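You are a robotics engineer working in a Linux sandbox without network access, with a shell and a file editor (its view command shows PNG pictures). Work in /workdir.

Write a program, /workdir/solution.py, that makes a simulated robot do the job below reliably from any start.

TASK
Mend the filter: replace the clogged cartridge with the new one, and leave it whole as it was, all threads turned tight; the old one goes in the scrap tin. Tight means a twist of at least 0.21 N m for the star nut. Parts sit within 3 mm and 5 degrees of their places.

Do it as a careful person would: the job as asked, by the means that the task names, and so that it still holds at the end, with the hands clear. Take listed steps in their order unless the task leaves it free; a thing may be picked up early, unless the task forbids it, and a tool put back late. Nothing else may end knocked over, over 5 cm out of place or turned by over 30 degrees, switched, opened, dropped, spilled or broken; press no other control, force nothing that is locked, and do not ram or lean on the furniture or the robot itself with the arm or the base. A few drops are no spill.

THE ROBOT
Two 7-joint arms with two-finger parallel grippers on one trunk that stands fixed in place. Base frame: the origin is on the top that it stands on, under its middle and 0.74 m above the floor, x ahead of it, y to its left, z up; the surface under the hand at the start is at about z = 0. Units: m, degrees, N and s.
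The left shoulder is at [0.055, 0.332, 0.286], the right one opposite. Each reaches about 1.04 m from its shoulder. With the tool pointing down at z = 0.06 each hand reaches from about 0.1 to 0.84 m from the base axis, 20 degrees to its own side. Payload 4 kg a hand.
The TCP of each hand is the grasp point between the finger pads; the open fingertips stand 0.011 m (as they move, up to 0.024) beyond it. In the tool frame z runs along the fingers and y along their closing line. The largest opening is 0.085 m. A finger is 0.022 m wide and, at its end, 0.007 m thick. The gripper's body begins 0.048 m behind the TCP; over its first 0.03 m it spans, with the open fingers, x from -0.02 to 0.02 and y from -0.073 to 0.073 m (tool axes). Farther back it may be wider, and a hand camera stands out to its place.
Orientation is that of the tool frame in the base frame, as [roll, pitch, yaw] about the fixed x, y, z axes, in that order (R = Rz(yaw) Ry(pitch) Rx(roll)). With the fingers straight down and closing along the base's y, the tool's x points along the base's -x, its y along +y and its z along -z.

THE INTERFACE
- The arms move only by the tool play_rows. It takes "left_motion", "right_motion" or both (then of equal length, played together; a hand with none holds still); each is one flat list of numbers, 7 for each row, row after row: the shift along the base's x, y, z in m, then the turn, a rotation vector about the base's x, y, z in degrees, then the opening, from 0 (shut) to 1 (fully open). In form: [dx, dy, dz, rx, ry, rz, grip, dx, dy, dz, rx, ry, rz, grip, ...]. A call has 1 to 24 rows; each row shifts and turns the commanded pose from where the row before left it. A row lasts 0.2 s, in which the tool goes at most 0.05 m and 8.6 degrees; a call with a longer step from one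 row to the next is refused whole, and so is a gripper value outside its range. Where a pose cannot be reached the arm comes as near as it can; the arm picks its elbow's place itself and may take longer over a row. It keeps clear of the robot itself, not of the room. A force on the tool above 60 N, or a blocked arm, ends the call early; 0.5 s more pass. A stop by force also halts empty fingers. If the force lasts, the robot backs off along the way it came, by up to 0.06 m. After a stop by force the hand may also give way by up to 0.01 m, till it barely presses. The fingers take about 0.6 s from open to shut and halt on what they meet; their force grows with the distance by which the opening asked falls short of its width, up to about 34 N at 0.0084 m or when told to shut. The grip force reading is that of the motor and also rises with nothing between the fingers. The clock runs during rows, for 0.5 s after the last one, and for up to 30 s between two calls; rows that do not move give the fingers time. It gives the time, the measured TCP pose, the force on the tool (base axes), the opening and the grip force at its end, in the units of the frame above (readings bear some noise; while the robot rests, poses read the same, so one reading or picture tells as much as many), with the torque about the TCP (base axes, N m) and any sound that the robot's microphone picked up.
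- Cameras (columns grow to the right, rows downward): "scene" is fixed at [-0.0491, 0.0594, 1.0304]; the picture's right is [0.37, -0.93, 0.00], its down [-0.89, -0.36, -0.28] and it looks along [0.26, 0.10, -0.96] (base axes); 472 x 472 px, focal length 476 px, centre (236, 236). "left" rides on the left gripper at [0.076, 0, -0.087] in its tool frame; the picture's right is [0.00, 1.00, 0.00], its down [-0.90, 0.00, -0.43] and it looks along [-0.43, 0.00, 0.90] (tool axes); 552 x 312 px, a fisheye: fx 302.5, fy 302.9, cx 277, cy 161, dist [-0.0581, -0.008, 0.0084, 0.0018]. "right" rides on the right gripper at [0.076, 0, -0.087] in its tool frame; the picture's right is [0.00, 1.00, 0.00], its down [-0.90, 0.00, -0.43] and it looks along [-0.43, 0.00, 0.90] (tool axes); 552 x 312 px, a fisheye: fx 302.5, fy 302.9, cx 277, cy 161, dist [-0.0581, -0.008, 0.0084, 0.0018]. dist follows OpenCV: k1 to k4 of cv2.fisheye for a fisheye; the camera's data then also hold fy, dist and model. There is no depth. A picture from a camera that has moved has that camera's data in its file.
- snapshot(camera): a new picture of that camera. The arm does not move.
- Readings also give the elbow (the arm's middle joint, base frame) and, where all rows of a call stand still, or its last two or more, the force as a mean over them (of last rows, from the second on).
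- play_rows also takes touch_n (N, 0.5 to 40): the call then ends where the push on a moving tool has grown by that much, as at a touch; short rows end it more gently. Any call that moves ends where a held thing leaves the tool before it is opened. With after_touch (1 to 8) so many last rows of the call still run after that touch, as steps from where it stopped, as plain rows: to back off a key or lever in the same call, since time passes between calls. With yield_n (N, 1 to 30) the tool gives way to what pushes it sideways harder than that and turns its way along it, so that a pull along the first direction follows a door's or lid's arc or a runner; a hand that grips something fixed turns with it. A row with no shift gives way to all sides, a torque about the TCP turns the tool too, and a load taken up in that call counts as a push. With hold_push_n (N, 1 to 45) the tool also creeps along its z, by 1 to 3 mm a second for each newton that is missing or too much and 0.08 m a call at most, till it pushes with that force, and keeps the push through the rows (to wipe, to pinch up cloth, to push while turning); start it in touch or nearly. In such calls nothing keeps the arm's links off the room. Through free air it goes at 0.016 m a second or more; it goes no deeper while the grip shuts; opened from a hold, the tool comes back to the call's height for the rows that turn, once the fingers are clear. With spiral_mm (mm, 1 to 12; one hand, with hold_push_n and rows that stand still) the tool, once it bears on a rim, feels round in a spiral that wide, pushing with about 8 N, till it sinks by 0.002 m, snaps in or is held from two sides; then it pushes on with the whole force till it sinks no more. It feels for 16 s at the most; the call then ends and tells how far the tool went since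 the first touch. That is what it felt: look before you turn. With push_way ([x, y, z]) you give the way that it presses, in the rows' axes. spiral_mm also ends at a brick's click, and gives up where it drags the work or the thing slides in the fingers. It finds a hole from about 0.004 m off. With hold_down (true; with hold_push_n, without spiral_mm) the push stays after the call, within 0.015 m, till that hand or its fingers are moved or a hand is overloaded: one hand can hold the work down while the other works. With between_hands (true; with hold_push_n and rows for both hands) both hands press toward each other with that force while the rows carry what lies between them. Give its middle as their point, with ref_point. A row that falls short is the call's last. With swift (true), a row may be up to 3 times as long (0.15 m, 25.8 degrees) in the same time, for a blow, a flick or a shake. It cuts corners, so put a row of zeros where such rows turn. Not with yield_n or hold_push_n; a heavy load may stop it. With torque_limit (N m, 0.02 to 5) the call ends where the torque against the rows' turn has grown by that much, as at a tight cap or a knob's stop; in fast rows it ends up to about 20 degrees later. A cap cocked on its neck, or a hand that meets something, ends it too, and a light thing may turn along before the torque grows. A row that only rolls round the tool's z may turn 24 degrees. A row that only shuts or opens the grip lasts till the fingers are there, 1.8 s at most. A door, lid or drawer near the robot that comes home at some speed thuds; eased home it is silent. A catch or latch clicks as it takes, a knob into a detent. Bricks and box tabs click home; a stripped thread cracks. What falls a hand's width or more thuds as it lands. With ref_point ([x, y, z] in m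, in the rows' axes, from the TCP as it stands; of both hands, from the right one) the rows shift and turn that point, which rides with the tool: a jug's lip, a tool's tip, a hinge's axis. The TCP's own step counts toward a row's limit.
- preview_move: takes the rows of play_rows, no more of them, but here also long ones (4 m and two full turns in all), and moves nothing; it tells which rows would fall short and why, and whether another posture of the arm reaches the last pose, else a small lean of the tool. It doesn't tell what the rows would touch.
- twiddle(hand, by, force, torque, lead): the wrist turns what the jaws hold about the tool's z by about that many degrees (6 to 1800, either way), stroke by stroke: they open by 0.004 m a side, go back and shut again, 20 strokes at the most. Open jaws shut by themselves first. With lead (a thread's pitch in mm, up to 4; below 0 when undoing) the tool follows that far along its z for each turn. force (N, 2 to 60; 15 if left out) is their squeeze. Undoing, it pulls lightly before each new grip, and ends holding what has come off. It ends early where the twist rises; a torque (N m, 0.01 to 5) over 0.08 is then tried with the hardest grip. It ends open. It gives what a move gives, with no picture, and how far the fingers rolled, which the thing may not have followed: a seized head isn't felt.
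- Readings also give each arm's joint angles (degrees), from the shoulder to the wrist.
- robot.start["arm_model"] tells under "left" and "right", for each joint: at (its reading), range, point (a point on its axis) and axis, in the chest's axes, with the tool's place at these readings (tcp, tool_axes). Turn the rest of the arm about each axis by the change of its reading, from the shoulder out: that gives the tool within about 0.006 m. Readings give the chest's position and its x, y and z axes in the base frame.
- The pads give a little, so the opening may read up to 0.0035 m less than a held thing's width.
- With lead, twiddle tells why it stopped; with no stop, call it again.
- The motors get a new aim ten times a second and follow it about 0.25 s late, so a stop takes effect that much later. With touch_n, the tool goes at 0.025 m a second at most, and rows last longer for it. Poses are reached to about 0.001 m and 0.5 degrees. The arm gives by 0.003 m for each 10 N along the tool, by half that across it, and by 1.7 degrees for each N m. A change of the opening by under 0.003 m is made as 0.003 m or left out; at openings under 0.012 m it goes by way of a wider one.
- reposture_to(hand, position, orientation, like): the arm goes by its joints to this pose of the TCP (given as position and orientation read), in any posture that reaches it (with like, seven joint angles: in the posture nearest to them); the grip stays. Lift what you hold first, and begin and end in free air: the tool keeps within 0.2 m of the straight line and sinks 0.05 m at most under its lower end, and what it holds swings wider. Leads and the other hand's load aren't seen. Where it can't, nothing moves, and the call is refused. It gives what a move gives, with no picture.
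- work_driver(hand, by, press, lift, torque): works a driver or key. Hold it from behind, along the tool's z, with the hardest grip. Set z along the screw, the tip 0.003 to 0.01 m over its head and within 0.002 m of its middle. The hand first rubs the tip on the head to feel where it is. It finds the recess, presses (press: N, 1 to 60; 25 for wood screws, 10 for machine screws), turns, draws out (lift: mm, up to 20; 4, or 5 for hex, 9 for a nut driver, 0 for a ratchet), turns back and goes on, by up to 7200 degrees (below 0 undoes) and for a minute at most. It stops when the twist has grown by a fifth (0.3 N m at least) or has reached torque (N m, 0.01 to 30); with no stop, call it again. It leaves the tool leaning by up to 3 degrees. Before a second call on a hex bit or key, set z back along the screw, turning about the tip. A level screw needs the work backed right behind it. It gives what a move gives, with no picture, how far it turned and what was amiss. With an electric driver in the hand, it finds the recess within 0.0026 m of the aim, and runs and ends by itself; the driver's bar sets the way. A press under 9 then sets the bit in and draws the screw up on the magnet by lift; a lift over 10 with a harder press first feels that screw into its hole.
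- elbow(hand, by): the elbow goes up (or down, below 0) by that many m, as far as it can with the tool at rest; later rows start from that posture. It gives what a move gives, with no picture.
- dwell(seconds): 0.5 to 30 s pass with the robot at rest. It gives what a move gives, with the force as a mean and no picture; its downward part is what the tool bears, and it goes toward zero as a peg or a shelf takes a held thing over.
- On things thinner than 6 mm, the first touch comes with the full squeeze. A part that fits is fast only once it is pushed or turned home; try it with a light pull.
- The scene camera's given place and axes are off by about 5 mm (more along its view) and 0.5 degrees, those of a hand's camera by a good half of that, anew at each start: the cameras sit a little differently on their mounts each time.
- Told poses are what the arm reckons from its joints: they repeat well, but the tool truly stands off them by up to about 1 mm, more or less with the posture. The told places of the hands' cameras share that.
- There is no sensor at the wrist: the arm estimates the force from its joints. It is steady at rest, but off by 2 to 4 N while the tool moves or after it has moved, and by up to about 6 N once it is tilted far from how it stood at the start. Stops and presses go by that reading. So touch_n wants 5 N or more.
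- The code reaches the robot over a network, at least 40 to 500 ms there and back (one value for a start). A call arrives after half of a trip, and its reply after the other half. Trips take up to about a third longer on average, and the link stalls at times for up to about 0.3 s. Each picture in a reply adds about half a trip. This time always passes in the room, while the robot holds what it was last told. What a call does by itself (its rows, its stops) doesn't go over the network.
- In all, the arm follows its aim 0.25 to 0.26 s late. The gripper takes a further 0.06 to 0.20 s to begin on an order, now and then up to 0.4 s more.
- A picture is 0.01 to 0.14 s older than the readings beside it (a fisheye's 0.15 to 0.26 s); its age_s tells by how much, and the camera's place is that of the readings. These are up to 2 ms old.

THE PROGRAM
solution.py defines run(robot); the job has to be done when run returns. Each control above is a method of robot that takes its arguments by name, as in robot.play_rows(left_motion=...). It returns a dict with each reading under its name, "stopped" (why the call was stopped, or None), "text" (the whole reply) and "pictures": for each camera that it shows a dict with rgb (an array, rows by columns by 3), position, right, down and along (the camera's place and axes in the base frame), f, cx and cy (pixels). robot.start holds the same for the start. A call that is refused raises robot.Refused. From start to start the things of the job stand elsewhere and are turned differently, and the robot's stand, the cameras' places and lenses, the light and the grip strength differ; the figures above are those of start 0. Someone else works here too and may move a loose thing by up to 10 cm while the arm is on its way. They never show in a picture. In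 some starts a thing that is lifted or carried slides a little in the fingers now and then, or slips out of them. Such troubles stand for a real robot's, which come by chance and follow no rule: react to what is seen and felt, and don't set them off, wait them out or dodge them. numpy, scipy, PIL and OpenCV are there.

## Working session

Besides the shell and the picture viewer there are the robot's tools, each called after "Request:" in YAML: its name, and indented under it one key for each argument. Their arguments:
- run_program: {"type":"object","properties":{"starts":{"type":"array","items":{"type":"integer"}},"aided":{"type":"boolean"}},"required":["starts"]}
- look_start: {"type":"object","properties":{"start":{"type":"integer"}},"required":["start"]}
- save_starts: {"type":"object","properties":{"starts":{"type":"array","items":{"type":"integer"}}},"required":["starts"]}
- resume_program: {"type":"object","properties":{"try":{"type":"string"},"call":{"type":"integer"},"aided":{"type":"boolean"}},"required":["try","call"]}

Start 0 reads:
time_s: 0.0
left_position: [0.3685, 0.2755, 0.3856]
left_orientation: [-180.0, 0.1, -179.9]
left_contact_force: [0.2, 0.0, -0.1]
left_ft_torque: [0.01, 0.02, 0.0]
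left_width: 0.0853
left_finger_force: 0.0
left_joint angles: [-65.0, 14.3, -91.8, 90.8, 14.3, 89.6, 153.0]
left_elbow: [0.0911, 0.4239, 0.695]
right_position: [0.3703, -0.0647, 0.42]
right_orientation: [180.0, 0.0, -179.9]
right_contact_force: [-0.2, -0.1, -0.2]
right_ft_torque: [0.03, -0.03, 0.02]
right_width: 0.0853
right_finger_force: 0.1
right_joint angles: [39.7, 13.2, -0.8, 70.6, 0.1, 96.2, 139.5]
right_elbow: [0.137, -0.273, 0.6961]
chest position: [-0.0001, 0.0, 0.2858]
chest axes: [[1.0, 0.0004, 0.0], [-0.0004, 1.0, 0.0], [0.0, 0.0, 1.0]]
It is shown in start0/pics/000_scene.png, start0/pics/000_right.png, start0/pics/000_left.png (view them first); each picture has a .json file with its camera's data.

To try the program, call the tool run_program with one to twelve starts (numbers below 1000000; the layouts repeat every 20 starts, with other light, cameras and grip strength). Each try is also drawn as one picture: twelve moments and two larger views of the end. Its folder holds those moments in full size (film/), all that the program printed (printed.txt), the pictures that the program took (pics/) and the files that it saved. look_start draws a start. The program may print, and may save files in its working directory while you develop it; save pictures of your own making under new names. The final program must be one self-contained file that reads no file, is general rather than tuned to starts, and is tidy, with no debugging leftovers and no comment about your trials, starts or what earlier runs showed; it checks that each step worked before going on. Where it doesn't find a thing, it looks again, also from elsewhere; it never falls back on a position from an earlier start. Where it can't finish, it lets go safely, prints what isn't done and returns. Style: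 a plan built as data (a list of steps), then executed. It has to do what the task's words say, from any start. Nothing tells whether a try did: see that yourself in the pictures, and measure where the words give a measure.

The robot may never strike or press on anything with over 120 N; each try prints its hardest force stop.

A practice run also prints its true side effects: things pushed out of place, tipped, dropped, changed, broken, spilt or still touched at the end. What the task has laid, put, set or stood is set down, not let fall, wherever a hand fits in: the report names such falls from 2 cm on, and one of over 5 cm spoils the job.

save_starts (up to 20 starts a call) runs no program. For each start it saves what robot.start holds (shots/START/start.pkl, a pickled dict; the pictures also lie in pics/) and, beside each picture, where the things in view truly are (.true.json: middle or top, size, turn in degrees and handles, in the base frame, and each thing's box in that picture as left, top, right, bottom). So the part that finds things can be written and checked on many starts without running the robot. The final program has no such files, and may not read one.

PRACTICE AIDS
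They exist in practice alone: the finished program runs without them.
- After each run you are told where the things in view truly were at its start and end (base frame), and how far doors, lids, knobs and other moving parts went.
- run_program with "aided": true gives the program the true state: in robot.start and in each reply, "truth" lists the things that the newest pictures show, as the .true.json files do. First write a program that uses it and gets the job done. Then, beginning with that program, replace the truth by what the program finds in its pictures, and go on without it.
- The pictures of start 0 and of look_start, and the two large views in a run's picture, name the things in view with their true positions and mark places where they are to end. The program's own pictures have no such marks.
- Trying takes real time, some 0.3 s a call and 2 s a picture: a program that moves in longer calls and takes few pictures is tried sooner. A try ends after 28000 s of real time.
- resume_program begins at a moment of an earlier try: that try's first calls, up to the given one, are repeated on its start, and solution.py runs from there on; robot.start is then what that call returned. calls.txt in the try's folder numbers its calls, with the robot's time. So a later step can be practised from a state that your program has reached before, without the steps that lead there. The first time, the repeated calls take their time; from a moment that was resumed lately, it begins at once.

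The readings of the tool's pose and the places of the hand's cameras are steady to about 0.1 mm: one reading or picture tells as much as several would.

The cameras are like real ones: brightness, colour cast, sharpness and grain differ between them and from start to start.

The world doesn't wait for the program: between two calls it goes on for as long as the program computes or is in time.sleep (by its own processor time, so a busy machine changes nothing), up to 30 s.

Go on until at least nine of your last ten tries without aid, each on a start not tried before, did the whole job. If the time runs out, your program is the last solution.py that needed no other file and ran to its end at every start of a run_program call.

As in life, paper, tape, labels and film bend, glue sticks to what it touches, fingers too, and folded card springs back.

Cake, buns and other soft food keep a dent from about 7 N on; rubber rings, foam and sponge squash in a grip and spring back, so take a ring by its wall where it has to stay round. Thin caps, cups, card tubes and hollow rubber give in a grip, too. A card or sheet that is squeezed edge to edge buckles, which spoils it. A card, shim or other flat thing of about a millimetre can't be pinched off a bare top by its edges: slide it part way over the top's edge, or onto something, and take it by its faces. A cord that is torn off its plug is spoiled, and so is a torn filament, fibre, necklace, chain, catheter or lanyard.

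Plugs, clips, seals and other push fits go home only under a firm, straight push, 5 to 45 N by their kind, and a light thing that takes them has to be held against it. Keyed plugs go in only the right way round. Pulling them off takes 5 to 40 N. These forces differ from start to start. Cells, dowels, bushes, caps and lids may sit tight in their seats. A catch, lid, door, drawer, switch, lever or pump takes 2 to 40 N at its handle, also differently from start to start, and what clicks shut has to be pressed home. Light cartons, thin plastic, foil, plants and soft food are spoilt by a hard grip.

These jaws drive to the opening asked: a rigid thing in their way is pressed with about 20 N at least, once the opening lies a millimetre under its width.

```bash
cd /workdir; ls -laR . | head -50; cat start0/pics/*.json; nproc; free -g; python3 -c "import sys, cv2, numpy, scipy; print(sys.version, cv2.__version__, numpy.__version__, scipy.__version__)"; pip list 2>/dev/null
```

```text
.:
total 16
drwxr-xr-x  4 agent agent 4096 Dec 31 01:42 .
drwxr-xr-x 22 root  root  4096 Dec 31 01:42 ..
drwxr-xr-x  2 agent agent 4096 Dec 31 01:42 pics
drwxr-xr-x  3 agent agent 4096 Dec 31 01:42 start0

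./pics:
total 8
drwxr-xr-x 2 agent agent 4096 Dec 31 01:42 .
drwxr-xr-x 4 agent agent 4096 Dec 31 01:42 ..

./start0:
total 12
drwxr-xr-x 3 agent agent 4096 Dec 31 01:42 .
drwxr-xr-x 4 agent agent 4096 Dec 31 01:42 ..
drwxr-xr-x 2 agent agent 4096 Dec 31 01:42 pics

./start0/pics:
total 868
drwxr-xr-x 2 agent agent   4096 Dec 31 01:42 .
drwxr-xr-x 3 agent agent   4096 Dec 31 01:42 ..
-rw-r--r-- 1 agent agent    273 Jan  1  1970 000_left.json
-rw-r--r-- 1 agent agent 274579 Jan  1  1970 000_left.png
-rw-r--r-- 1 agent agent    271 Jan  1  1970 000_right.json
-rw-r--r-- 1 agent agent 259173 Jan  1  1970 000_right.png
-rw-r--r-- 1 agent agent    198 Jan  1  1970 000_scene.json
-rw-r--r-- 1 agent agent 325550 Jan  1  1970 000_scene.png
{"position": [0.2925, 0.2746, 0.4726], "right": [0.0006, 1.0, -0.0006], "down": [0.9023, -0.0003, 0.4311], "along": [0.4311, -0.0007, -0.9023], "f": 302.5, "cx": 277.0, "cy": 161.0, "fy": 302.9, "dist": [-0.0581, -0.008, 0.0084, 0.0018], "model": "fisheye", "age_s": 0.232}{"position": [0.2941, -0.065, 0.5067], "right": [0.0003, 1.0, 0.0009], "down": [0.9034, -0.0006, 0.4287], "along": [0.4287, 0.0007, -0.9034], "f": 302.5, "cx": 277.0, "cy": 161.0, "fy": 302.9, "dist": [-0.0581, -0.008, 0.0084, 0.0018], "model": "fisheye", "age_s": 0.168}{"position": [-0.0491, 0.0594, 1.0304], "right": [0.3718, -0.9283, 0.0], "down": [-0.8913, -0.357, -0.2795], "along": [0.2594, 0.1039, -0.9602], "f": 475.7, "cx": 236.0, "cy": 236.0, "age_s": 0.087}2
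               total        used        free      shared  buff/cache   available
Mem:               3           0           3           0           0           3
Swap:              0           0           0
3.13.15 (main, Aug  5 2026, 12:25:43) [GCC 15.3.0] 4.12.0 2.3.5 1.16.1
```

View /workdir/start0/pics/000_scene.png

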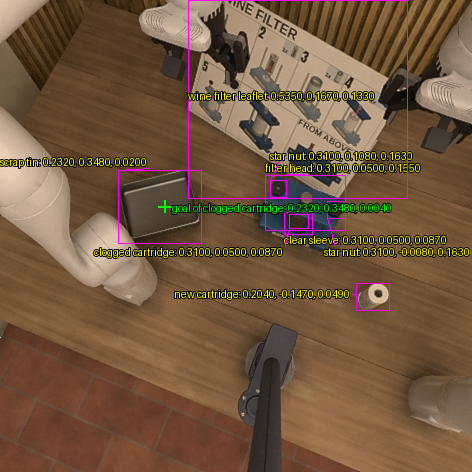

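View /workdir/start0/pics/000_right.png

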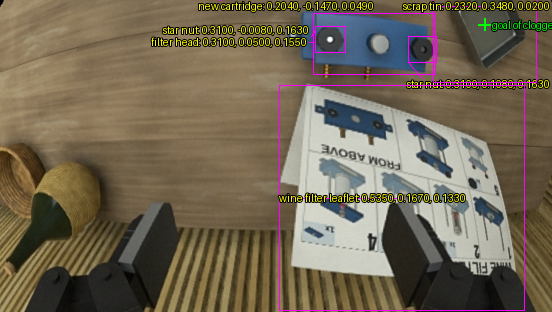

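View /workdir/start0/pics/000_left.png

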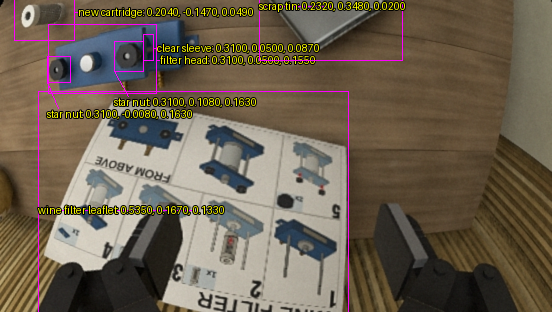

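Request:
save_starts:
  starts: [0,1,2,3,4,5,6,7,8,9,10,11,12,13,14,15,16,17,18,19]

```text
shots/0: start.pkl, pics/000_scene.true.json, pics/000_right.true.json, pics/000_left.true.json
shots/1: start.pkl, pics/000_scene.true.json, pics/000_right.true.json, pics/000_left.true.json
shots/2: start.pkl, pics/000_scene.true.json, pics/000_right.true.json, pics/000_left.true.json
shots/3: start.pkl, pics/000_scene.true.json, pics/000_right.true.json, pics/000_left.true.json
shots/4: start.pkl, pics/000_scene.true.json, pics/000_right.true.json, pics/000_left.true.json
shots/5: start.pkl, pics/000_scene.true.json, pics/000_right.true.json, pics/000_left.true.json
shots/6: start.pkl, pics/000_scene.true.json, pics/000_right.true.json, pics/000_left.true.json
shots/7: start.pkl, pics/000_scene.true.json, pics/000_right.true.json, pics/000_left.true.json
shots/8: start.pkl, pics/000_scene.true.json, pics/000_right.true.json, pics/000_left.true.json
shots/9: start.pkl, pics/000_scene.true.json, pics/000_right.true.json, pics/000_left.true.json
shots/10: start.pkl, pics/000_scene.true.json, pics/000_right.true.json, pics/000_left.true.json
shots/11: start.pkl, pics/000_scene.true.json, pics/000_right.true.json, pics/000_left.true.json
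shots/12: start.pkl, pics/000_scene.true.json, pics/000_right.true.json, pics/000_left.true.json
shots/13: start.pkl, pics/000_scene.true.json, pics/000_right.true.json, pics/000_left.true.json
shots/14: start.pkl, pics/000_scene.true.json, pics/000_right.true.json, pics/000_left.true.json
shots/15: start.pkl, pics/000_scene.true.json, pics/000_right.true.json, pics/000_left.true.json
shots/16: start.pkl, pics/000_scene.true.json, pics/000_right.true.json, pics/000_left.true.json
shots/17: start.pkl, pics/000_scene.true.json, pics/000_right.true.json, pics/000_left.true.json
shots/18: start.pkl, pics/000_scene.true.json, pics/000_right.true.json, pics/000_left.true.json
shots/19: start.pkl, pics/000_scene.true.json, pics/000_right.true.json, pics/000_left.true.json
```

```bash
cd /workdir; ls -R shots | head -40; cat shots/0/pics/*.true.json
```

```text
shots:
0
1
10
11
12
13
14
15
16
17
18
19
2
3
4
5
6
7
8
9

shots/0:
pics
start.pkl

shots/0/pics:
000_left.json
000_left.png
000_left.true.json
000_right.json
000_right.png
000_right.true.json
000_scene.json
000_scene.png
000_scene.true.json

shots/1:
pics
start.pkl
{"time_s": 0.0, "things": [{"name": "new cartridge", "centre": [0.204, -0.147, 0.049], "size": [0.04, 0.04, 0.097], "yaw": -167.0, "tilt": 0, "foot_top_z": [0.0, 0.097], "box": [14, -15, 74, 40]}, {"name": "clear sleeve", "centre": [0.31, 0.05, 0.087], "size": [0.058, 0.058, 0.11], "yaw": -90.0, "tilt": 0, "foot_top_z": [0.032, 0.142], "box": [143, 34, 153, 60]}, {"name": "filter head", "centre": [0.31, 0.05, 0.155], "size": [0.144, 0.062, 0.037], "yaw": -90.0, "tilt": 0, "foot_top_z": [0.137, 0.174], "box": [48, 24, 156, 93]}, {"name": "star nut", "centre": [0.31, 0.108, 0.163], "size": [0.03, 0.03, 0.018], "yaw": -90.0, "tilt": 0, "foot_top_z": [0.154, 0.172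], "box": [114, 41, 143, 71]}, {"name": "star nut", "centre": [0.31, -0.008, 0.163], "size": [0.03, 0.03, 0.018], "yaw": -90.0, "tilt": 0, "foot_top_z": [0.154, 0.172], "box": [47, 56, 70, 82]}, {"name": "clogged cartridge", "centre": [0.31, 0.05, 0.087], "size": [0.04, 0.04, 0.097], "yaw": -90.0, "tilt": 0, "foot_top_z": [0.038, 0.135]}, {"name": "flt scrap", "top": [0.232, 0.348, 0.004], "size": [0.154, 0.124], "yaw": -53.0}, {"name": "wine filter leaflet", "centre": [0.535, 0.167, 0.133], "size": [0.42, 0.193, 0.265], "yaw": -103.0, "tilt": 0, "foot_top_z": [0.0, 0.265], "box": [38, 91, 348, 327]}, {"name": "scrap tin", "centre": [0.232, 0.348, 0.02], "size": [0.16, 0.13, 0.04], "yaw": -53.0, "tilt": 0, "foot_top_z": [0.0, 0.04], "box": [259, -68, 402, 60]}]}{"time_s": 0.0, "things": [{"name": "new cartridge", "centre": [0.204, -0.147, 0.049], "size": [0.04, 0.04, 0.097], "yaw": -167.0, "tilt": 0, "foot_top_z": [0.0, 0.097], "box": [198, -49, 242, -10]}, {"name": "clear sleeve", "centre": [0.31, 0.05, 0.087], "size": [0.058, 0.058, 0.11], "yaw": -90.0, "tilt": 0, "foot_top_z": [0.032, 0.142]}, {"name": "filter head", "centre": [0.31, 0.05, 0.155], "size": [0.144, 0.062, 0.037], "yaw": -90.0, "tilt": 0, "foot_top_z": [0.137, 0.174], "box": [313, 13, 435, 74]}, {"name": "star nut", "centre": [0.31, 0.108, 0.163], "size": [0.03, 0.03, 0.018], "yaw": -90.0, "tilt": 0, "foot_top_z": [0.154, 0.172], "box": [408, 36, 436, 62]}, {"name": "star nut", "centre": [0.31, -0.008, 0.163], "size": [0.03, 0.03, 0.018], "yaw": -90.0, "tilt": 0, "foot_top_z": [0.154, 0.172], "box": [315, 26, 345, 52]}, {"name": "clogged cartridge", "centre": [0.31, 0.05, 0.087], "size": [0.04, 0.04, 0.097], "yaw": -90.0, "tilt": 0, "foot_top_z": [0.038, 0.135]}, {"name": "flt scrap", "top": [0.232, 0.348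, 0.004], "size": [0.154, 0.124], "yaw": -53.0}, {"name": "wine filter leaflet", "centre": [0.535, 0.167, 0.133], "size": [0.42, 0.193, 0.265], "yaw": -103.0, "tilt": 0, "foot_top_z": [0.0, 0.265], "box": [279, 85, 524, 310]}, {"name": "scrap tin", "centre": [0.232, 0.348, 0.02], "size": [0.16, 0.13, 0.04], "yaw": -53.0, "tilt": 0, "foot_top_z": [0.0, 0.04], "box": [433, -44, 536, 82]}]}{"time_s": 0.0, "things": [{"name": "new cartridge", "centre": [0.204, -0.147, 0.049], "size": [0.04, 0.04, 0.097], "yaw": -167.0, "tilt": 0, "foot_top_z": [0.0, 0.097], "box": [356, 283, 389, 310]}, {"name": "clear sleeve", "centre": [0.31, 0.05, 0.087], "size": [0.058, 0.058, 0.11], "yaw": -90.0, "tilt": 0, "foot_top_z": [0.032, 0.142], "box": [284, 212, 312, 234]}, {"name": "filter head", "centre": [0.31, 0.05, 0.155], "size": [0.144, 0.062, 0.037], "yaw": -90.0, "tilt": 0, "foot_top_z": [0.137, 0.174], "box": [265, 175, 345, 230]}, {"name": "star nut", "centre": [0.31, 0.108, 0.163], "size": [0.03, 0.03, 0.018], "yaw": -90.0, "tilt": 0, "foot_top_z": [0.154, 0.172], "box": [270, 180, 286, 197]}, {"name": "star nut", "centre": [0.31, -0.008, 0.163], "size": [0.03, 0.03, 0.018], "yaw": -90.0, "tilt": 0, "foot_top_z": [0.154, 0.172], "box": [327, 201, 343, 218]}, {"name": "clogged cartridge", "centre": [0.31, 0.05, 0.087], "size": [0.04, 0.04, 0.097], "yaw": -90.0, "tilt": 0, "foot_top_z": [0.038, 0.135], "box": [289, 214, 308, 228]}, {"name": "flt scrap", "top": [0.232, 0.348, 0.004], "size": [0.154, 0.124], "yaw": -53.0}, {"name": "wine filter leaflet", "centre": [0.535, 0.167, 0.133], "size": [0.42, 0.193, 0.265], "yaw": -103.0, "tilt": 0, "foot_top_z": [0.0, 0.265], "box": [188, 0, 407, 198]}, {"name": "scrap tin", "centre": [0.232, 0.348, 0.02], "size": [0.16, 0.13, 0.04], "yaw": -53.0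, "tilt": 0, "foot_top_z": [0.0, 0.04], "box": [118, 170, 201, 243]}]}
```

```bash
cd /workdir; mkdir -p tmp; cat > tmp/ov.py <<'E'
import pickle, json, numpy as np, cv2
from PIL import Image
for s in range(20):
    t=json.load(open(f'shots/{s}/pics/000_scene.true.json'))['things']
    st=pickle.load(open(f'shots/{s}/start.pkl','rb'))
    print('==',s, st['left_position'], st['right_position'], np.round(st['pictures']['scene']['position'],3), st['chest position'])
    for x in t:
        if x['name'] in('flt scrap',): continue
        print('   ',x['name'],x.get('centre'),x['size'],x['yaw'],x.get('foot_top_z'))
st=pickle.load(open(f'shots/0/start.pkl','rb'))
for k,v in st.items():
    if k!='pictures': print(k,v)
print({k:{a:(b if a!='rgb' else b.shape) for a,b in v.items()} for k,v in st['pictures'].items()})
for j in range(2):
    ims=[np.array(Image.open(f'shots/{s}/pics/000_scene.png').convert('RGB')) for s in range(j*10,j*10+10)]
    ims+= [np.zeros_like(ims[0])]*2
    Image.fromarray(np.vstack([np.hstack(ims[i*4:i*4+4]) for i in range(3)])).save(f'tmp/scenes{j}.png')
E
python3 tmp/ov.py
```

```text
== 0 [0.3685, 0.2755, 0.3856] [0.3703, -0.0647, 0.42] [-0.049  0.059  1.03 ] [-0.0001, 0.0, 0.2858]
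    new cartridge [0.204, -0.147, 0.049] [0.04, 0.04, 0.097] -167.0 [0.0, 0.097]
    clear sleeve [0.31, 0.05, 0.087] [0.058, 0.058, 0.11] -90.0 [0.032, 0.142]
    filter head [0.31, 0.05, 0.155] [0.144, 0.062, 0.037] -90.0 [0.137, 0.174]
    star nut [0.31, 0.108, 0.163] [0.03, 0.03, 0.018] -90.0 [0.154, 0.172]
    star nut [0.31, -0.008, 0.163] [0.03, 0.03, 0.018] -90.0 [0.154, 0.172]
    clogged cartridge [0.31, 0.05, 0.087] [0.04, 0.04, 0.097] -90.0 [0.038, 0.135]
    wine filter leaflet [0.535, 0.167, 0.133] [0.42, 0.193, 0.265] -103.0 [0.0, 0.265]
    scrap tin [0.232, 0.348, 0.02] [0.16, 0.13, 0.04] -53.0 [0.0, 0.04]
== 1 [0.3551, 0.1248, 0.4096] [0.3402, -0.1592, 0.4063] [-0.021  0.154  1.043] [-0.0001, -0.0, 0.2859]
    new cartridge [0.236, -0.272, 0.049] [0.04, 0.04, 0.097] 19.0 [0.0, 0.097]
    clear sleeve [0.36, 0.0, 0.087] [0.058, 0.058, 0.11] -90.0 [0.032, 0.142]
    filter head [0.36, 0.0, 0.155] [0.144, 0.062, 0.037] -90.0 [0.137, 0.174]
    star nut [0.36, 0.058, 0.163] [0.03, 0.03, 0.018] -90.0 [0.154, 0.172]
    star nut [0.36, -0.058, 0.163] [0.03, 0.03, 0.018] -90.0 [0.154, 0.172]
    clogged cartridge [0.36, 0.0, 0.087] [0.04, 0.04, 0.097] -90.0 [0.038, 0.135]
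    wine filter leaflet [0.579, 0.065, 0.133] [0.42, 0.193, 0.265] -84.0 [0.0, 0.265]
    scrap tin [0.287, 0.247, 0.02] [0.16, 0.13, 0.04] -60.0 [0.0, 0.04]
== 2 [0.325, 0.1891, 0.4435] [0.3399, -0.1624, 0.4508] [-0.062  0.022  1.084] [0.0, 0.0, 0.2858]
    new cartridge [0.23, -0.132, 0.049] [0.04, 0.04, 0.097] -53.0 [0.0, 0.097]
    clear sleeve [0.36, 0.0, 0.087] [0.058, 0.058, 0.11] -90.0 [0.032, 0.142]
    filter head [0.36, 0.0, 0.155] [0.144, 0.062, 0.037] -90.0 [0.137, 0.174]
    star nut [0.36, 0.058, 0.163] [0.03, 0.03, 0.018] -90.0 [0.154, 0.172]
    star nut [0.36, -0.058, 0.163] [0.03, 0.03, 0.018] -90.0 [0.154, 0.172]
    clogged cartridge [0.36, 0.0, 0.087] [0.04, 0.04, 0.097] -90.0 [0.038, 0.135]
    scrap tin [0.27, 0.265, 0.02] [0.16, 0.13, 0.04] -129.0 [0.0, 0.04]
== 3 [0.3665, 0.0843, 0.4232] [0.3111, -0.2121, 0.4332] [-0.252  0.428  0.848] [-0.0002, 0.0002, 0.2858]
    new cartridge [0.205, -0.194, 0.049] [0.04, 0.04, 0.097] 177.0 [0.0, 0.097]
    clear sleeve [0.31, -0.1, 0.087] [0.058, 0.058, 0.11] -90.0 [0.032, 0.142]
    filter head [0.31, -0.1, 0.155] [0.144, 0.062, 0.037] -90.0 [0.137, 0.174]
    star nut [0.31, -0.042, 0.163] [0.03, 0.03, 0.018] -90.0 [0.154, 0.172]
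    star nut [0.31, -0.158, 0.163] [0.03, 0.03, 0.018] -90.0 [0.154, 0.172]
    clogged cartridge [0.31, -0.1, 0.087] [0.04, 0.04, 0.097] -90.0 [0.038, 0.135]
    wine filter leaflet [0.53, -0.091, 0.133] [0.42, 0.193, 0.265] -78.0 [0.0, 0.265]
== 4 [0.3597, 0.1119, 0.4169] [0.3572, -0.1175, 0.4313] [ 0.141 -0.506  0.886] [0.0001, 0.0, 0.286]
    new cartridge [0.453, 0.032, 0.049] [0.04, 0.04, 0.097] 68.0 [0.0, 0.097]
    clear sleeve [0.36, -0.05, 0.087] [0.058, 0.058, 0.11] -90.0 [0.032, 0.142]
    filter head [0.36, -0.05, 0.155] [0.144, 0.062, 0.037] -90.0 [0.137, 0.174]
    star nut [0.36, 0.008, 0.163] [0.03, 0.03, 0.018] -90.0 [0.154, 0.172]
    star nut [0.36, -0.108, 0.163] [0.03, 0.03, 0.018] -90.0 [0.154, 0.172]
    clogged cartridge [0.36, -0.05, 0.087] [0.04, 0.04, 0.097] -90.0 [0.038, 0.135]
    wine filter leaflet [0.614, -0.068, 0.133] [0.42, 0.193, 0.265] -88.0 [0.0, 0.265]
    scrap tin [0.261, 0.27, 0.02] [0.16, 0.13, 0.04] -60.0 [0.0, 0.04]
== 5 [0.2799, 0.2512, 0.4316] [0.4599, 0.0018, 0.3759] [0.056 0.021 1.054] [0.0, -0.0002, 0.2858]
    new cartridge [0.37, -0.118, 0.049] [0.04, 0.04, 0.097] 159.0 [0.0, 0.097]
    clear sleeve [0.36, 0.1, 0.087] [0.058, 0.058, 0.11] -90.0 [0.032, 0.142]
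    filter head [0.36, 0.1, 0.155] [0.144, 0.062, 0.037] -90.0 [0.137, 0.174]
    star nut [0.36, 0.158, 0.163] [0.03, 0.03, 0.018] -90.0 [0.154, 0.172]
    star nut [0.36, 0.042, 0.163] [0.03, 0.03, 0.018] -90.0 [0.154, 0.172]
    clogged cartridge [0.36, 0.1, 0.087] [0.04, 0.04, 0.097] -90.0 [0.038, 0.135]
    wine filter leaflet [0.586, 0.195, 0.133] [0.42, 0.193, 0.265] -83.0 [0.0, 0.265]
== 6 [0.339, 0.1626, 0.3945] [0.4038, -0.2183, 0.3916] [-0.445 -0.812  1.41 ] [-0.0001, 0.0001, 0.2858]
    new cartridge [0.357, -0.335, 0.049] [0.04, 0.04, 0.097] 169.0 [0.0, 0.097]
    clear sleeve [0.36, 0.0, 0.087] [0.058, 0.058, 0.11] -90.0 [0.032, 0.142]
    filter head [0.36, 0.0, 0.155] [0.144, 0.062, 0.037] -90.0 [0.137, 0.174]
    star nut [0.36, 0.058, 0.163] [0.03, 0.03, 0.018] -90.0 [0.154, 0.172]
    star nut [0.36, -0.058, 0.163] [0.03, 0.03, 0.018] -90.0 [0.154, 0.172]
    clogged cartridge [0.36, 0.0, 0.087] [0.04, 0.04, 0.097] -90.0 [0.038, 0.135]
    scrap tin [0.344, 0.192, 0.02] [0.16, 0.13, 0.04] -77.0 [0.0, 0.04]
    wine filter leaflet [0.601, 0.075, 0.133] [0.42, 0.193, 0.265] -95.0 [0.0, 0.265]
== 7 [0.3188, 0.1998, 0.4552] [0.3663, -0.0849, 0.4333] [-0.066  0.004  1.034] [0.0, 0.0001, 0.2859]
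    new cartridge [0.444, -0.251, 0.049] [0.04, 0.04, 0.097] -138.0 [0.0, 0.097]
    clear sleeve [0.31, 0.05, 0.087] [0.058, 0.058, 0.11] -90.0 [0.032, 0.142]
    filter head [0.31, 0.05, 0.155] [0.144, 0.062, 0.037] -90.0 [0.137, 0.174]
    star nut [0.31, 0.108, 0.163] [0.03, 0.03, 0.018] -90.0 [0.154, 0.172]
    star nut [0.31, -0.008, 0.163] [0.03, 0.03, 0.018] -90.0 [0.154, 0.172]
    clogged cartridge [0.31, 0.05, 0.087] [0.04, 0.04, 0.097] -90.0 [0.038, 0.135]
    wine filter leaflet [0.544, 0.176, 0.133] [0.42, 0.193, 0.265] -93.0 [0.0, 0.265]
== 8 [0.3615, 0.106, 0.3556] [0.2986, -0.2282, 0.4562] [-0.354  0.593  1.142] [-0.0002, -0.0001, 0.286]
    new cartridge [0.224, -0.165, 0.049] [0.04, 0.04, 0.097] 146.0 [0.0, 0.097]
    clear sleeve [0.36, -0.1, 0.087] [0.058, 0.058, 0.11] -90.0 [0.032, 0.142]
    filter head [0.36, -0.1, 0.155] [0.144, 0.062, 0.037] -90.0 [0.137, 0.174]
    star nut [0.36, -0.042, 0.163] [0.03, 0.03, 0.018] -90.0 [0.154, 0.172]
    star nut [0.36, -0.158, 0.163] [0.03, 0.03, 0.018] -90.0 [0.154, 0.172]
    clogged cartridge [0.36, -0.1, 0.087] [0.04, 0.04, 0.097] -90.0 [0.038, 0.135]
    scrap tin [0.473, 0.244, 0.02] [0.16, 0.13, 0.04] -103.0 [0.0, 0.04]
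== 9 [0.3971, 0.2307, 0.3721] [0.3691, -0.0691, 0.4004] [-0.162 -0.368  0.787] [0.0, 0.0002, 0.2857]
    new cartridge [0.297, -0.189, 0.049] [0.04, 0.04, 0.097] 128.0 [0.0, 0.097]
    clear sleeve [0.36, 0.05, 0.087] [0.058, 0.058, 0.11] -90.0 [0.032, 0.142]
    filter head [0.36, 0.05, 0.155] [0.144, 0.062, 0.037] -90.0 [0.137, 0.174]
    star nut [0.36, 0.108, 0.163] [0.03, 0.03, 0.018] -90.0 [0.154, 0.172]
    star nut [0.36, -0.008, 0.163] [0.03, 0.03, 0.018] -90.0 [0.154, 0.172]
    clogged cartridge [0.36, 0.05, 0.087] [0.04, 0.04, 0.097] -90.0 [0.038, 0.135]
    wine filter leaflet [0.619, 0.168, 0.133] [0.42, 0.193, 0.265] -90.0 [0.0, 0.265]
    scrap tin [0.297, 0.388, 0.02] [0.16, 0.13, 0.04] -88.0 [0.0, 0.04]
== 10 [0.3609, 0.1051, 0.3998] [0.3996, -0.2277, 0.3932] [0.018 0.059 1.044] [0.0, 0.0002, 0.2858]
    new cartridge [0.377, -0.256, 0.049] [0.04, 0.04, 0.097] -162.0 [0.0, 0.097]
    clear sleeve [0.36, -0.1, 0.087] [0.058, 0.058, 0.11] -90.0 [0.032, 0.142]
    filter head [0.36, -0.1, 0.155] [0.144, 0.062, 0.037] -90.0 [0.137, 0.174]
    star nut [0.36, -0.042, 0.163] [0.03, 0.03, 0.018] -90.0 [0.154, 0.172]
    star nut [0.36, -0.158, 0.163] [0.03, 0.03, 0.018] -90.0 [0.154, 0.172]
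    clogged cartridge [0.36, -0.1, 0.087] [0.04, 0.04, 0.097] -90.0 [0.038, 0.135]
    wine filter leaflet [0.585, -0.174, 0.133] [0.42, 0.193, 0.265] -101.0 [0.0, 0.265]
    scrap tin [0.304, 0.224, 0.02] [0.16, 0.13, 0.04] -65.0 [0.0, 0.04]
== 11 [0.3707, 0.0663, 0.4249] [0.4627, -0.4125, 0.3782] [ 0.026 -0.01   1.07 ] [-0.0002, -0.0, 0.2857]
    new cartridge [0.234, -0.242, 0.049] [0.04, 0.04, 0.097] 110.0 [0.0, 0.097]
    clear sleeve [0.36, -0.1, 0.087] [0.058, 0.058, 0.11] -90.0 [0.032, 0.142]
    filter head [0.36, -0.1, 0.155] [0.144, 0.062, 0.037] -90.0 [0.137, 0.174]
    star nut [0.36, -0.042, 0.163] [0.03, 0.03, 0.018] -90.0 [0.154, 0.172]
    star nut [0.36, -0.158, 0.163] [0.03, 0.03, 0.018] -90.0 [0.154, 0.172]
    clogged cartridge [0.36, -0.1, 0.087] [0.04, 0.04, 0.097] -90.0 [0.038, 0.135]
    wine filter leaflet [0.564, -0.148, 0.133] [0.42, 0.193, 0.265] -106.0 [0.0, 0.265]
    straw wine flask [0.64, -0.66, 0.158] [0.15, 0.15, 0.315] 120.0 [0.0, 0.315]
    scrap tin [0.228, 0.16, 0.02] [0.16, 0.13, 0.04] -79.0 [0.0, 0.04]
== 12 [0.3068, 0.3423, 0.44] [0.4585, -0.0317, 0.4079] [-0.049 -0.258  0.877] [-0.0, 0.0001, 0.2858]
    new cartridge [0.209, 0.073, 0.049] [0.04, 0.04, 0.097] 171.0 [0.0, 0.097]
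    clear sleeve [0.31, 0.1, 0.087] [0.058, 0.058, 0.11] -90.0 [0.032, 0.142]
    filter head [0.31, 0.1, 0.155] [0.144, 0.062, 0.037] -90.0 [0.137, 0.174]
    star nut [0.31, 0.158, 0.163] [0.03, 0.03, 0.018] -90.0 [0.154, 0.172]
    star nut [0.31, 0.042, 0.163] [0.03, 0.03, 0.018] -90.0 [0.154, 0.172]
    clogged cartridge [0.31, 0.1, 0.087] [0.04, 0.04, 0.097] -90.0 [0.038, 0.135]
    wine filter leaflet [0.516, 0.116, 0.133] [0.42, 0.193, 0.265] -90.0 [0.0, 0.265]
    scrap tin [0.227, 0.355, 0.02] [0.16, 0.13, 0.04] -107.0 [0.0, 0.04]
== 13 [0.4603, -0.0168, 0.387] [0.3725, -0.3956, 0.4271] [ 0.044 -0.095  1.064] [0.0001, 0.0001, 0.2855]
    new cartridge [0.402, -0.244, 0.049] [0.04, 0.04, 0.097] 107.0 [0.0, 0.097]
    clear sleeve [0.31, -0.15, 0.087] [0.058, 0.058, 0.11] -90.0 [0.032, 0.142]
    filter head [0.31, -0.15, 0.155] [0.144, 0.062, 0.037] -90.0 [0.137, 0.174]
    star nut [0.31, -0.092, 0.163] [0.03, 0.03, 0.018] -90.0 [0.154, 0.172]
    star nut [0.31, -0.208, 0.163] [0.03, 0.03, 0.018] -90.0 [0.154, 0.172]
    clogged cartridge [0.31, -0.15, 0.087] [0.04, 0.04, 0.097] -90.0 [0.038, 0.135]
    wine filter leaflet [0.56, -0.248, 0.133] [0.42, 0.193, 0.265] -94.0 [0.0, 0.265]
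    scrap tin [0.424, 0.18, 0.02] [0.16, 0.13, 0.04] -85.0 [0.0, 0.04]
== 14 [0.3676, 0.0793, 0.4177] [0.3113, -0.2112, 0.4372] [-0.264  0.636  0.659] [-0.0, -0.0, 0.2857]
    new cartridge [0.315, -0.228, 0.049] [0.04, 0.04, 0.097] -87.0 [0.0, 0.097]
    clear sleeve [0.31, -0.05, 0.087] [0.058, 0.058, 0.11] -90.0 [0.032, 0.142]
    filter head [0.31, -0.05, 0.155] [0.144, 0.062, 0.037] -90.0 [0.137, 0.174]
    star nut [0.31, 0.008, 0.163] [0.03, 0.03, 0.018] -90.0 [0.154, 0.172]
    star nut [0.31, -0.108, 0.163] [0.03, 0.03, 0.018] -90.0 [0.154, 0.172]
    clogged cartridge [0.31, -0.05, 0.087] [0.04, 0.04, 0.097] -90.0 [0.038, 0.135]
    wine filter leaflet [0.484, -0.182, 0.133] [0.42, 0.193, 0.265] -90.0 [0.0, 0.265]
== 15 [0.3568, 0.1206, 0.3791] [0.2995, -0.2275, 0.408] [ 0.106 -0.786  0.512] [-0.0001, 0.0, 0.2856]
    new cartridge [0.472, -0.251, 0.049] [0.04, 0.04, 0.097] 127.0 [0.0, 0.097]
    clear sleeve [0.31, -0.05, 0.087] [0.058, 0.058, 0.11] -90.0 [0.032, 0.142]
    filter head [0.31, -0.05, 0.155] [0.144, 0.062, 0.037] -90.0 [0.137, 0.174]
    star nut [0.31, 0.008, 0.163] [0.03, 0.03, 0.018] -90.0 [0.154, 0.172]
    star nut [0.31, -0.108, 0.163] [0.03, 0.03, 0.018] -90.0 [0.154, 0.172]
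    clogged cartridge [0.31, -0.05, 0.087] [0.04, 0.04, 0.097] -90.0 [0.038, 0.135]
    wine filter leaflet [0.567, 0.067, 0.133] [0.42, 0.193, 0.265] -85.0 [0.0, 0.265]
    scrap tin [0.269, 0.126, 0.02] [0.16, 0.13, 0.04] -78.0 [0.0, 0.04]
== 16 [0.3392, 0.1636, 0.4368] [0.3639, -0.0931, 0.3953] [-0.383  0.587  1.127] [-0.0, 0.0, 0.2858]
    new cartridge [0.261, -0.103, 0.049] [0.04, 0.04, 0.097] 85.0 [0.0, 0.097]
    clear sleeve [0.36, 0.0, 0.087] [0.058, 0.058, 0.11] -90.0 [0.032, 0.142]
    filter head [0.36, 0.0, 0.155] [0.144, 0.062, 0.037] -90.0 [0.137, 0.174]
    star nut [0.36, 0.058, 0.163] [0.03, 0.03, 0.018] -90.0 [0.154, 0.172]
    star nut [0.36, -0.058, 0.163] [0.03, 0.03, 0.018] -90.0 [0.154, 0.172]
    clogged cartridge [0.36, 0.0, 0.087] [0.04, 0.04, 0.097] -90.0 [0.038, 0.135]
    wine filter leaflet [0.559, -0.049, 0.133] [0.42, 0.193, 0.265] -78.0 [0.0, 0.265]
== 17 [0.3697, 0.0707, 0.3562] [0.4146, -0.1987, 0.3753] [-0.062  0.056  1.032] [-0.0001, -0.0, 0.286]
    new cartridge [0.264, -0.21, 0.049] [0.04, 0.04, 0.097] -121.0 [0.0, 0.097]
    clear sleeve [0.31, -0.05, 0.087] [0.058, 0.058, 0.11] -90.0 [0.032, 0.142]
    filter head [0.31, -0.05, 0.155] [0.144, 0.062, 0.037] -90.0 [0.137, 0.174]
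    star nut [0.31, 0.008, 0.163] [0.03, 0.03, 0.018] -90.0 [0.154, 0.172]
    star nut [0.31, -0.108, 0.163] [0.03, 0.03, 0.018] -90.0 [0.154, 0.172]
    clogged cartridge [0.31, -0.05, 0.087] [0.04, 0.04, 0.097] -90.0 [0.038, 0.135]
    wine filter leaflet [0.551, -0.088, 0.133] [0.42, 0.193, 0.265] -90.0 [0.0, 0.265]
    scrap tin [0.237, 0.188, 0.02] [0.16, 0.13, 0.04] -61.0 [0.0, 0.04]
== 18 [0.4656, 0.2795, 0.3498] [0.3609, -0.1069, 0.4375] [-0.112  0.092  1.385] [0.0001, -0.0001, 0.2859]
    new cartridge [0.343, -0.089, 0.049] [0.04, 0.04, 0.097] 91.0 [0.0, 0.097]
    clear sleeve [0.36, 0.05, 0.087] [0.058, 0.058, 0.11] -90.0 [0.032, 0.142]
    filter head [0.36, 0.05, 0.155] [0.144, 0.062, 0.037] -90.0 [0.137, 0.174]
    star nut [0.36, 0.108, 0.163] [0.03, 0.03, 0.018] -90.0 [0.154, 0.172]
    star nut [0.36, -0.008, 0.163] [0.03, 0.03, 0.018] -90.0 [0.154, 0.172]
    clogged cartridge [0.36, 0.05, 0.087] [0.04, 0.04, 0.097] -90.0 [0.038, 0.135]
    scrap tin [0.389, 0.405, 0.02] [0.16, 0.13, 0.04] -56.0 [0.0, 0.04]
    wine filter leaflet [0.606, -0.043, 0.133] [0.42, 0.193, 0.265] -98.0 [0.0, 0.265]
== 19 [0.3981, 0.3709, 0.4037] [0.3754, -0.0233, 0.3281] [-0.031  0.042  1.096] [0.0001, -0.0001, 0.2858]
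    new cartridge [0.253, -0.224, 0.049] [0.04, 0.04, 0.097] 39.0 [0.0, 0.097]
    clear sleeve [0.36, 0.1, 0.087] [0.058, 0.058, 0.11] -90.0 [0.032, 0.142]
    filter head [0.36, 0.1, 0.155] [0.144, 0.062, 0.037] -90.0 [0.137, 0.174]
    star nut [0.36, 0.158, 0.163] [0.03, 0.03, 0.018] -90.0 [0.154, 0.172]
    star nut [0.36, 0.042, 0.163] [0.03, 0.03, 0.018] -90.0 [0.154, 0.172]
    clogged cartridge [0.36, 0.1, 0.087] [0.04, 0.04, 0.097] -90.0 [0.038, 0.135]
    wine filter leaflet [0.575, 0.073, 0.133] [0.42, 0.193, 0.265] -78.0 [0.0, 0.265]
    scrap tin [0.402, 0.414, 0.02] [0.16, 0.13, 0.04] -82.0 [0.0, 0.04]
stopped None
text time_s: 0.0
left_position: [0.3685, 0.2755, 0.3856]
left_orientation: [-180.0, 0.1, -179.9]
left_contact_force: [0.2, 0.0, -0.1]
left_ft_torque: [0.01, 0.02, 0.0]
left_width: 0.0853
left_finger_force: 0.0
left_joint angles: [-65.0, 14.3, -91.8, 90.8, 14.3, 89.6, 153.0]
left_elbow: [0.0911, 0.4239, 0.695]
right_position: [0.3703, -0.0647, 0.42]
right_orientation: [180.0, 0.0, -179.9]
right_contact_force: [-0.2, -0.1, -0.2]
right_ft_torque: [0.03, -0.03, 0.02]
right_width: 0.0853
right_finger_force: 0.1
right_joint angles: [39.7, 13.2, -0.8, 70.6, 0.1, 96.2, 139.5]
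right_elbow: [0.137, -0.273, 0.6961]
chest position: [-0.0001, 0.0, 0.2858]
chest axes: [[1.0, 0.0004, 0.0], [-0.0004, 1.0, 0.0], [0.0, 0.0, 1.0]]
time_s 0.0
left_position [0.3685, 0.2755, 0.3856]
left_orientation [-180.0, 0.1, -179.9]
left_contact_force [0.2, 0.0, -0.1]
left_ft_torque [0.01, 0.02, 0.0]
left_width 0.0853
left_finger_force 0.0
left_joint angles [-65.0, 14.3, -91.8, 90.8, 14.3, 89.6, 153.0]
left_elbow [0.0911, 0.4239, 0.695]
right_position [0.3703, -0.0647, 0.42]
right_orientation [180.0, 0.0, -179.9]
right_contact_force [-0.2, -0.1, -0.2]
right_ft_torque [0.03, -0.03, 0.02]
right_width 0.0853
right_finger_force 0.1
right_joint angles [39.7, 13.2, -0.8, 70.6, 0.1, 96.2, 139.5]
right_elbow [0.137, -0.273, 0.6961]
chest position [-0.0001, 0.0, 0.2858]
chest axes [[1.0, 0.0004, 0.0], [-0.0004, 1.0, 0.0], [0.0, 0.0, 1.0]]
arm_model {'left': {'at': [-64.95, 14.34, -91.75, 90.75, 14.34, 89.59, 153.01], 'range': [[-175.0, 175.0], [-126.0, 126.0], [-175.0, 175.0], [2.0, 145.0], [-175.0, 175.0], [-117.0, 117.0], [-175.0, 175.0]], 'point': [[0.06, 0.33, -0.1283], [0.0551, 0.3323, 0.0], [0.0714, 0.3822, 0.2039], [0.0907, 0.4239, 0.4093], [0.2737, 0.324, 0.4098], [0.3681, 0.2758, 0.4092], [0.3683, 0.2755, 0.2418]], 'axis': [[0.0, 0.0, -1.0], [-0.906, 0.4233, 0.0], [0.1048, 0.2244, 0.9689], [0.4377, 0.8644, -0.2475], [0.8916, -0.4529, -0.0052], [0.4529, 0.8916, 0.0001], [0.0018, -0.0008, -1.0]], 'slides': [False, False, False, False, False, False, False], 'tcp': [0.3686, 0.2754, 0.0997], 'tool_axes': [[-1.0, -0.001, -0.0018], [-0.001, 1.0, -0.0008], [0.0018, -0.0008, -1.0]]}, 'right': {'at': [39.7, 13.16, -0.84, 70.62, 0.14, 96.23, 139.55], 'range': [[-175.0, 175.0], [-126.0, 126.0], [-175.0, 175.0], [2.0, 145.0], [-175.0, 175.0], [-117.0, 117.0], [-175.0, 175.0]], 'point':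 [[0.06, -0.33, -0.1283], [0.0634, -0.3341, 0.0], [0.1044, -0.3084, 0.2049], [0.1371, -0.273, 0.4098], [0.2905, -0.1336, 0.4323], [0.3705, -0.0651, 0.4438], [0.3703, -0.0649, 0.2764]], 'axis': [[0.0, 0.0, 1.0], [-0.6387, 0.7694, 0.0], [-0.1752, -0.1455, -0.9737], [-0.6496, 0.7603, 0.0033], [-0.756, -0.6455, -0.1083], [-0.6494, 0.7605, 0.0009], [0.0008, -0.0005, 1.0]], 'slides': [False, False, False, False, False, False, False], 'tcp': [0.3702, -0.0648, 0.1343], 'tool_axes': [[-1.0, -0.0008, 0.0008], [-0.0008, 1.0, 0.0005], [-0.0008, 0.0005, -1.0]]}}
{'scene': {'position': array([-0.0491,  0.0594,  1.0304]), 'right': array([ 0.3718, -0.9283,  0.    ]), 'down': array([-0.8913, -0.357 , -0.2795]), 'along': array([ 0.2594,  0.1039, -0.9602]), 'f': 475.7, 'cx': 236.0, 'cy': 236.0, 'age_s': 0.087, 'rgb': (472, 472, 3)}, 'right': {'position': array([ 0.2941, -0.065 ,  0.5067]), 'right': array([3.e-04, 1.e+00, 9.e-04]), 'down': array([ 9.034e-01, -6.000e-04,  4.287e-01]), 'along': array([ 4.287e-01,  7.000e-04, -9.034e-01]), 'f': 302.5, 'cx': 277.0, 'cy': 161.0, 'fy': 302.9, 'dist': array([-0.0581, -0.008 ,  0.0084,  0.0018]), 'model': 'fisheye', 'age_s': 0.168, 'rgb': (312, 552, 3)}, 'left': {'position': array([0.2925, 0.2746, 0.4726]), 'right': array([ 6.e-04,  1.e+00, -6.e-04]), 'down': array([ 9.023e-01, -3.000e-04,  4.311e-01]), 'along': array([ 4.311e-01, -7.000e-04, -9.023e-01]), 'f': 302.5, 'cx': 277.0, 'cy': 161.0, 'fy': 302.9, 'dist': array([-0.0581, -0.008 ,  0.0084,  0.0018]), 'model': 'fisheye', 'age_s': 0.232, 'rgb': (312, 552, 3)}}
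```

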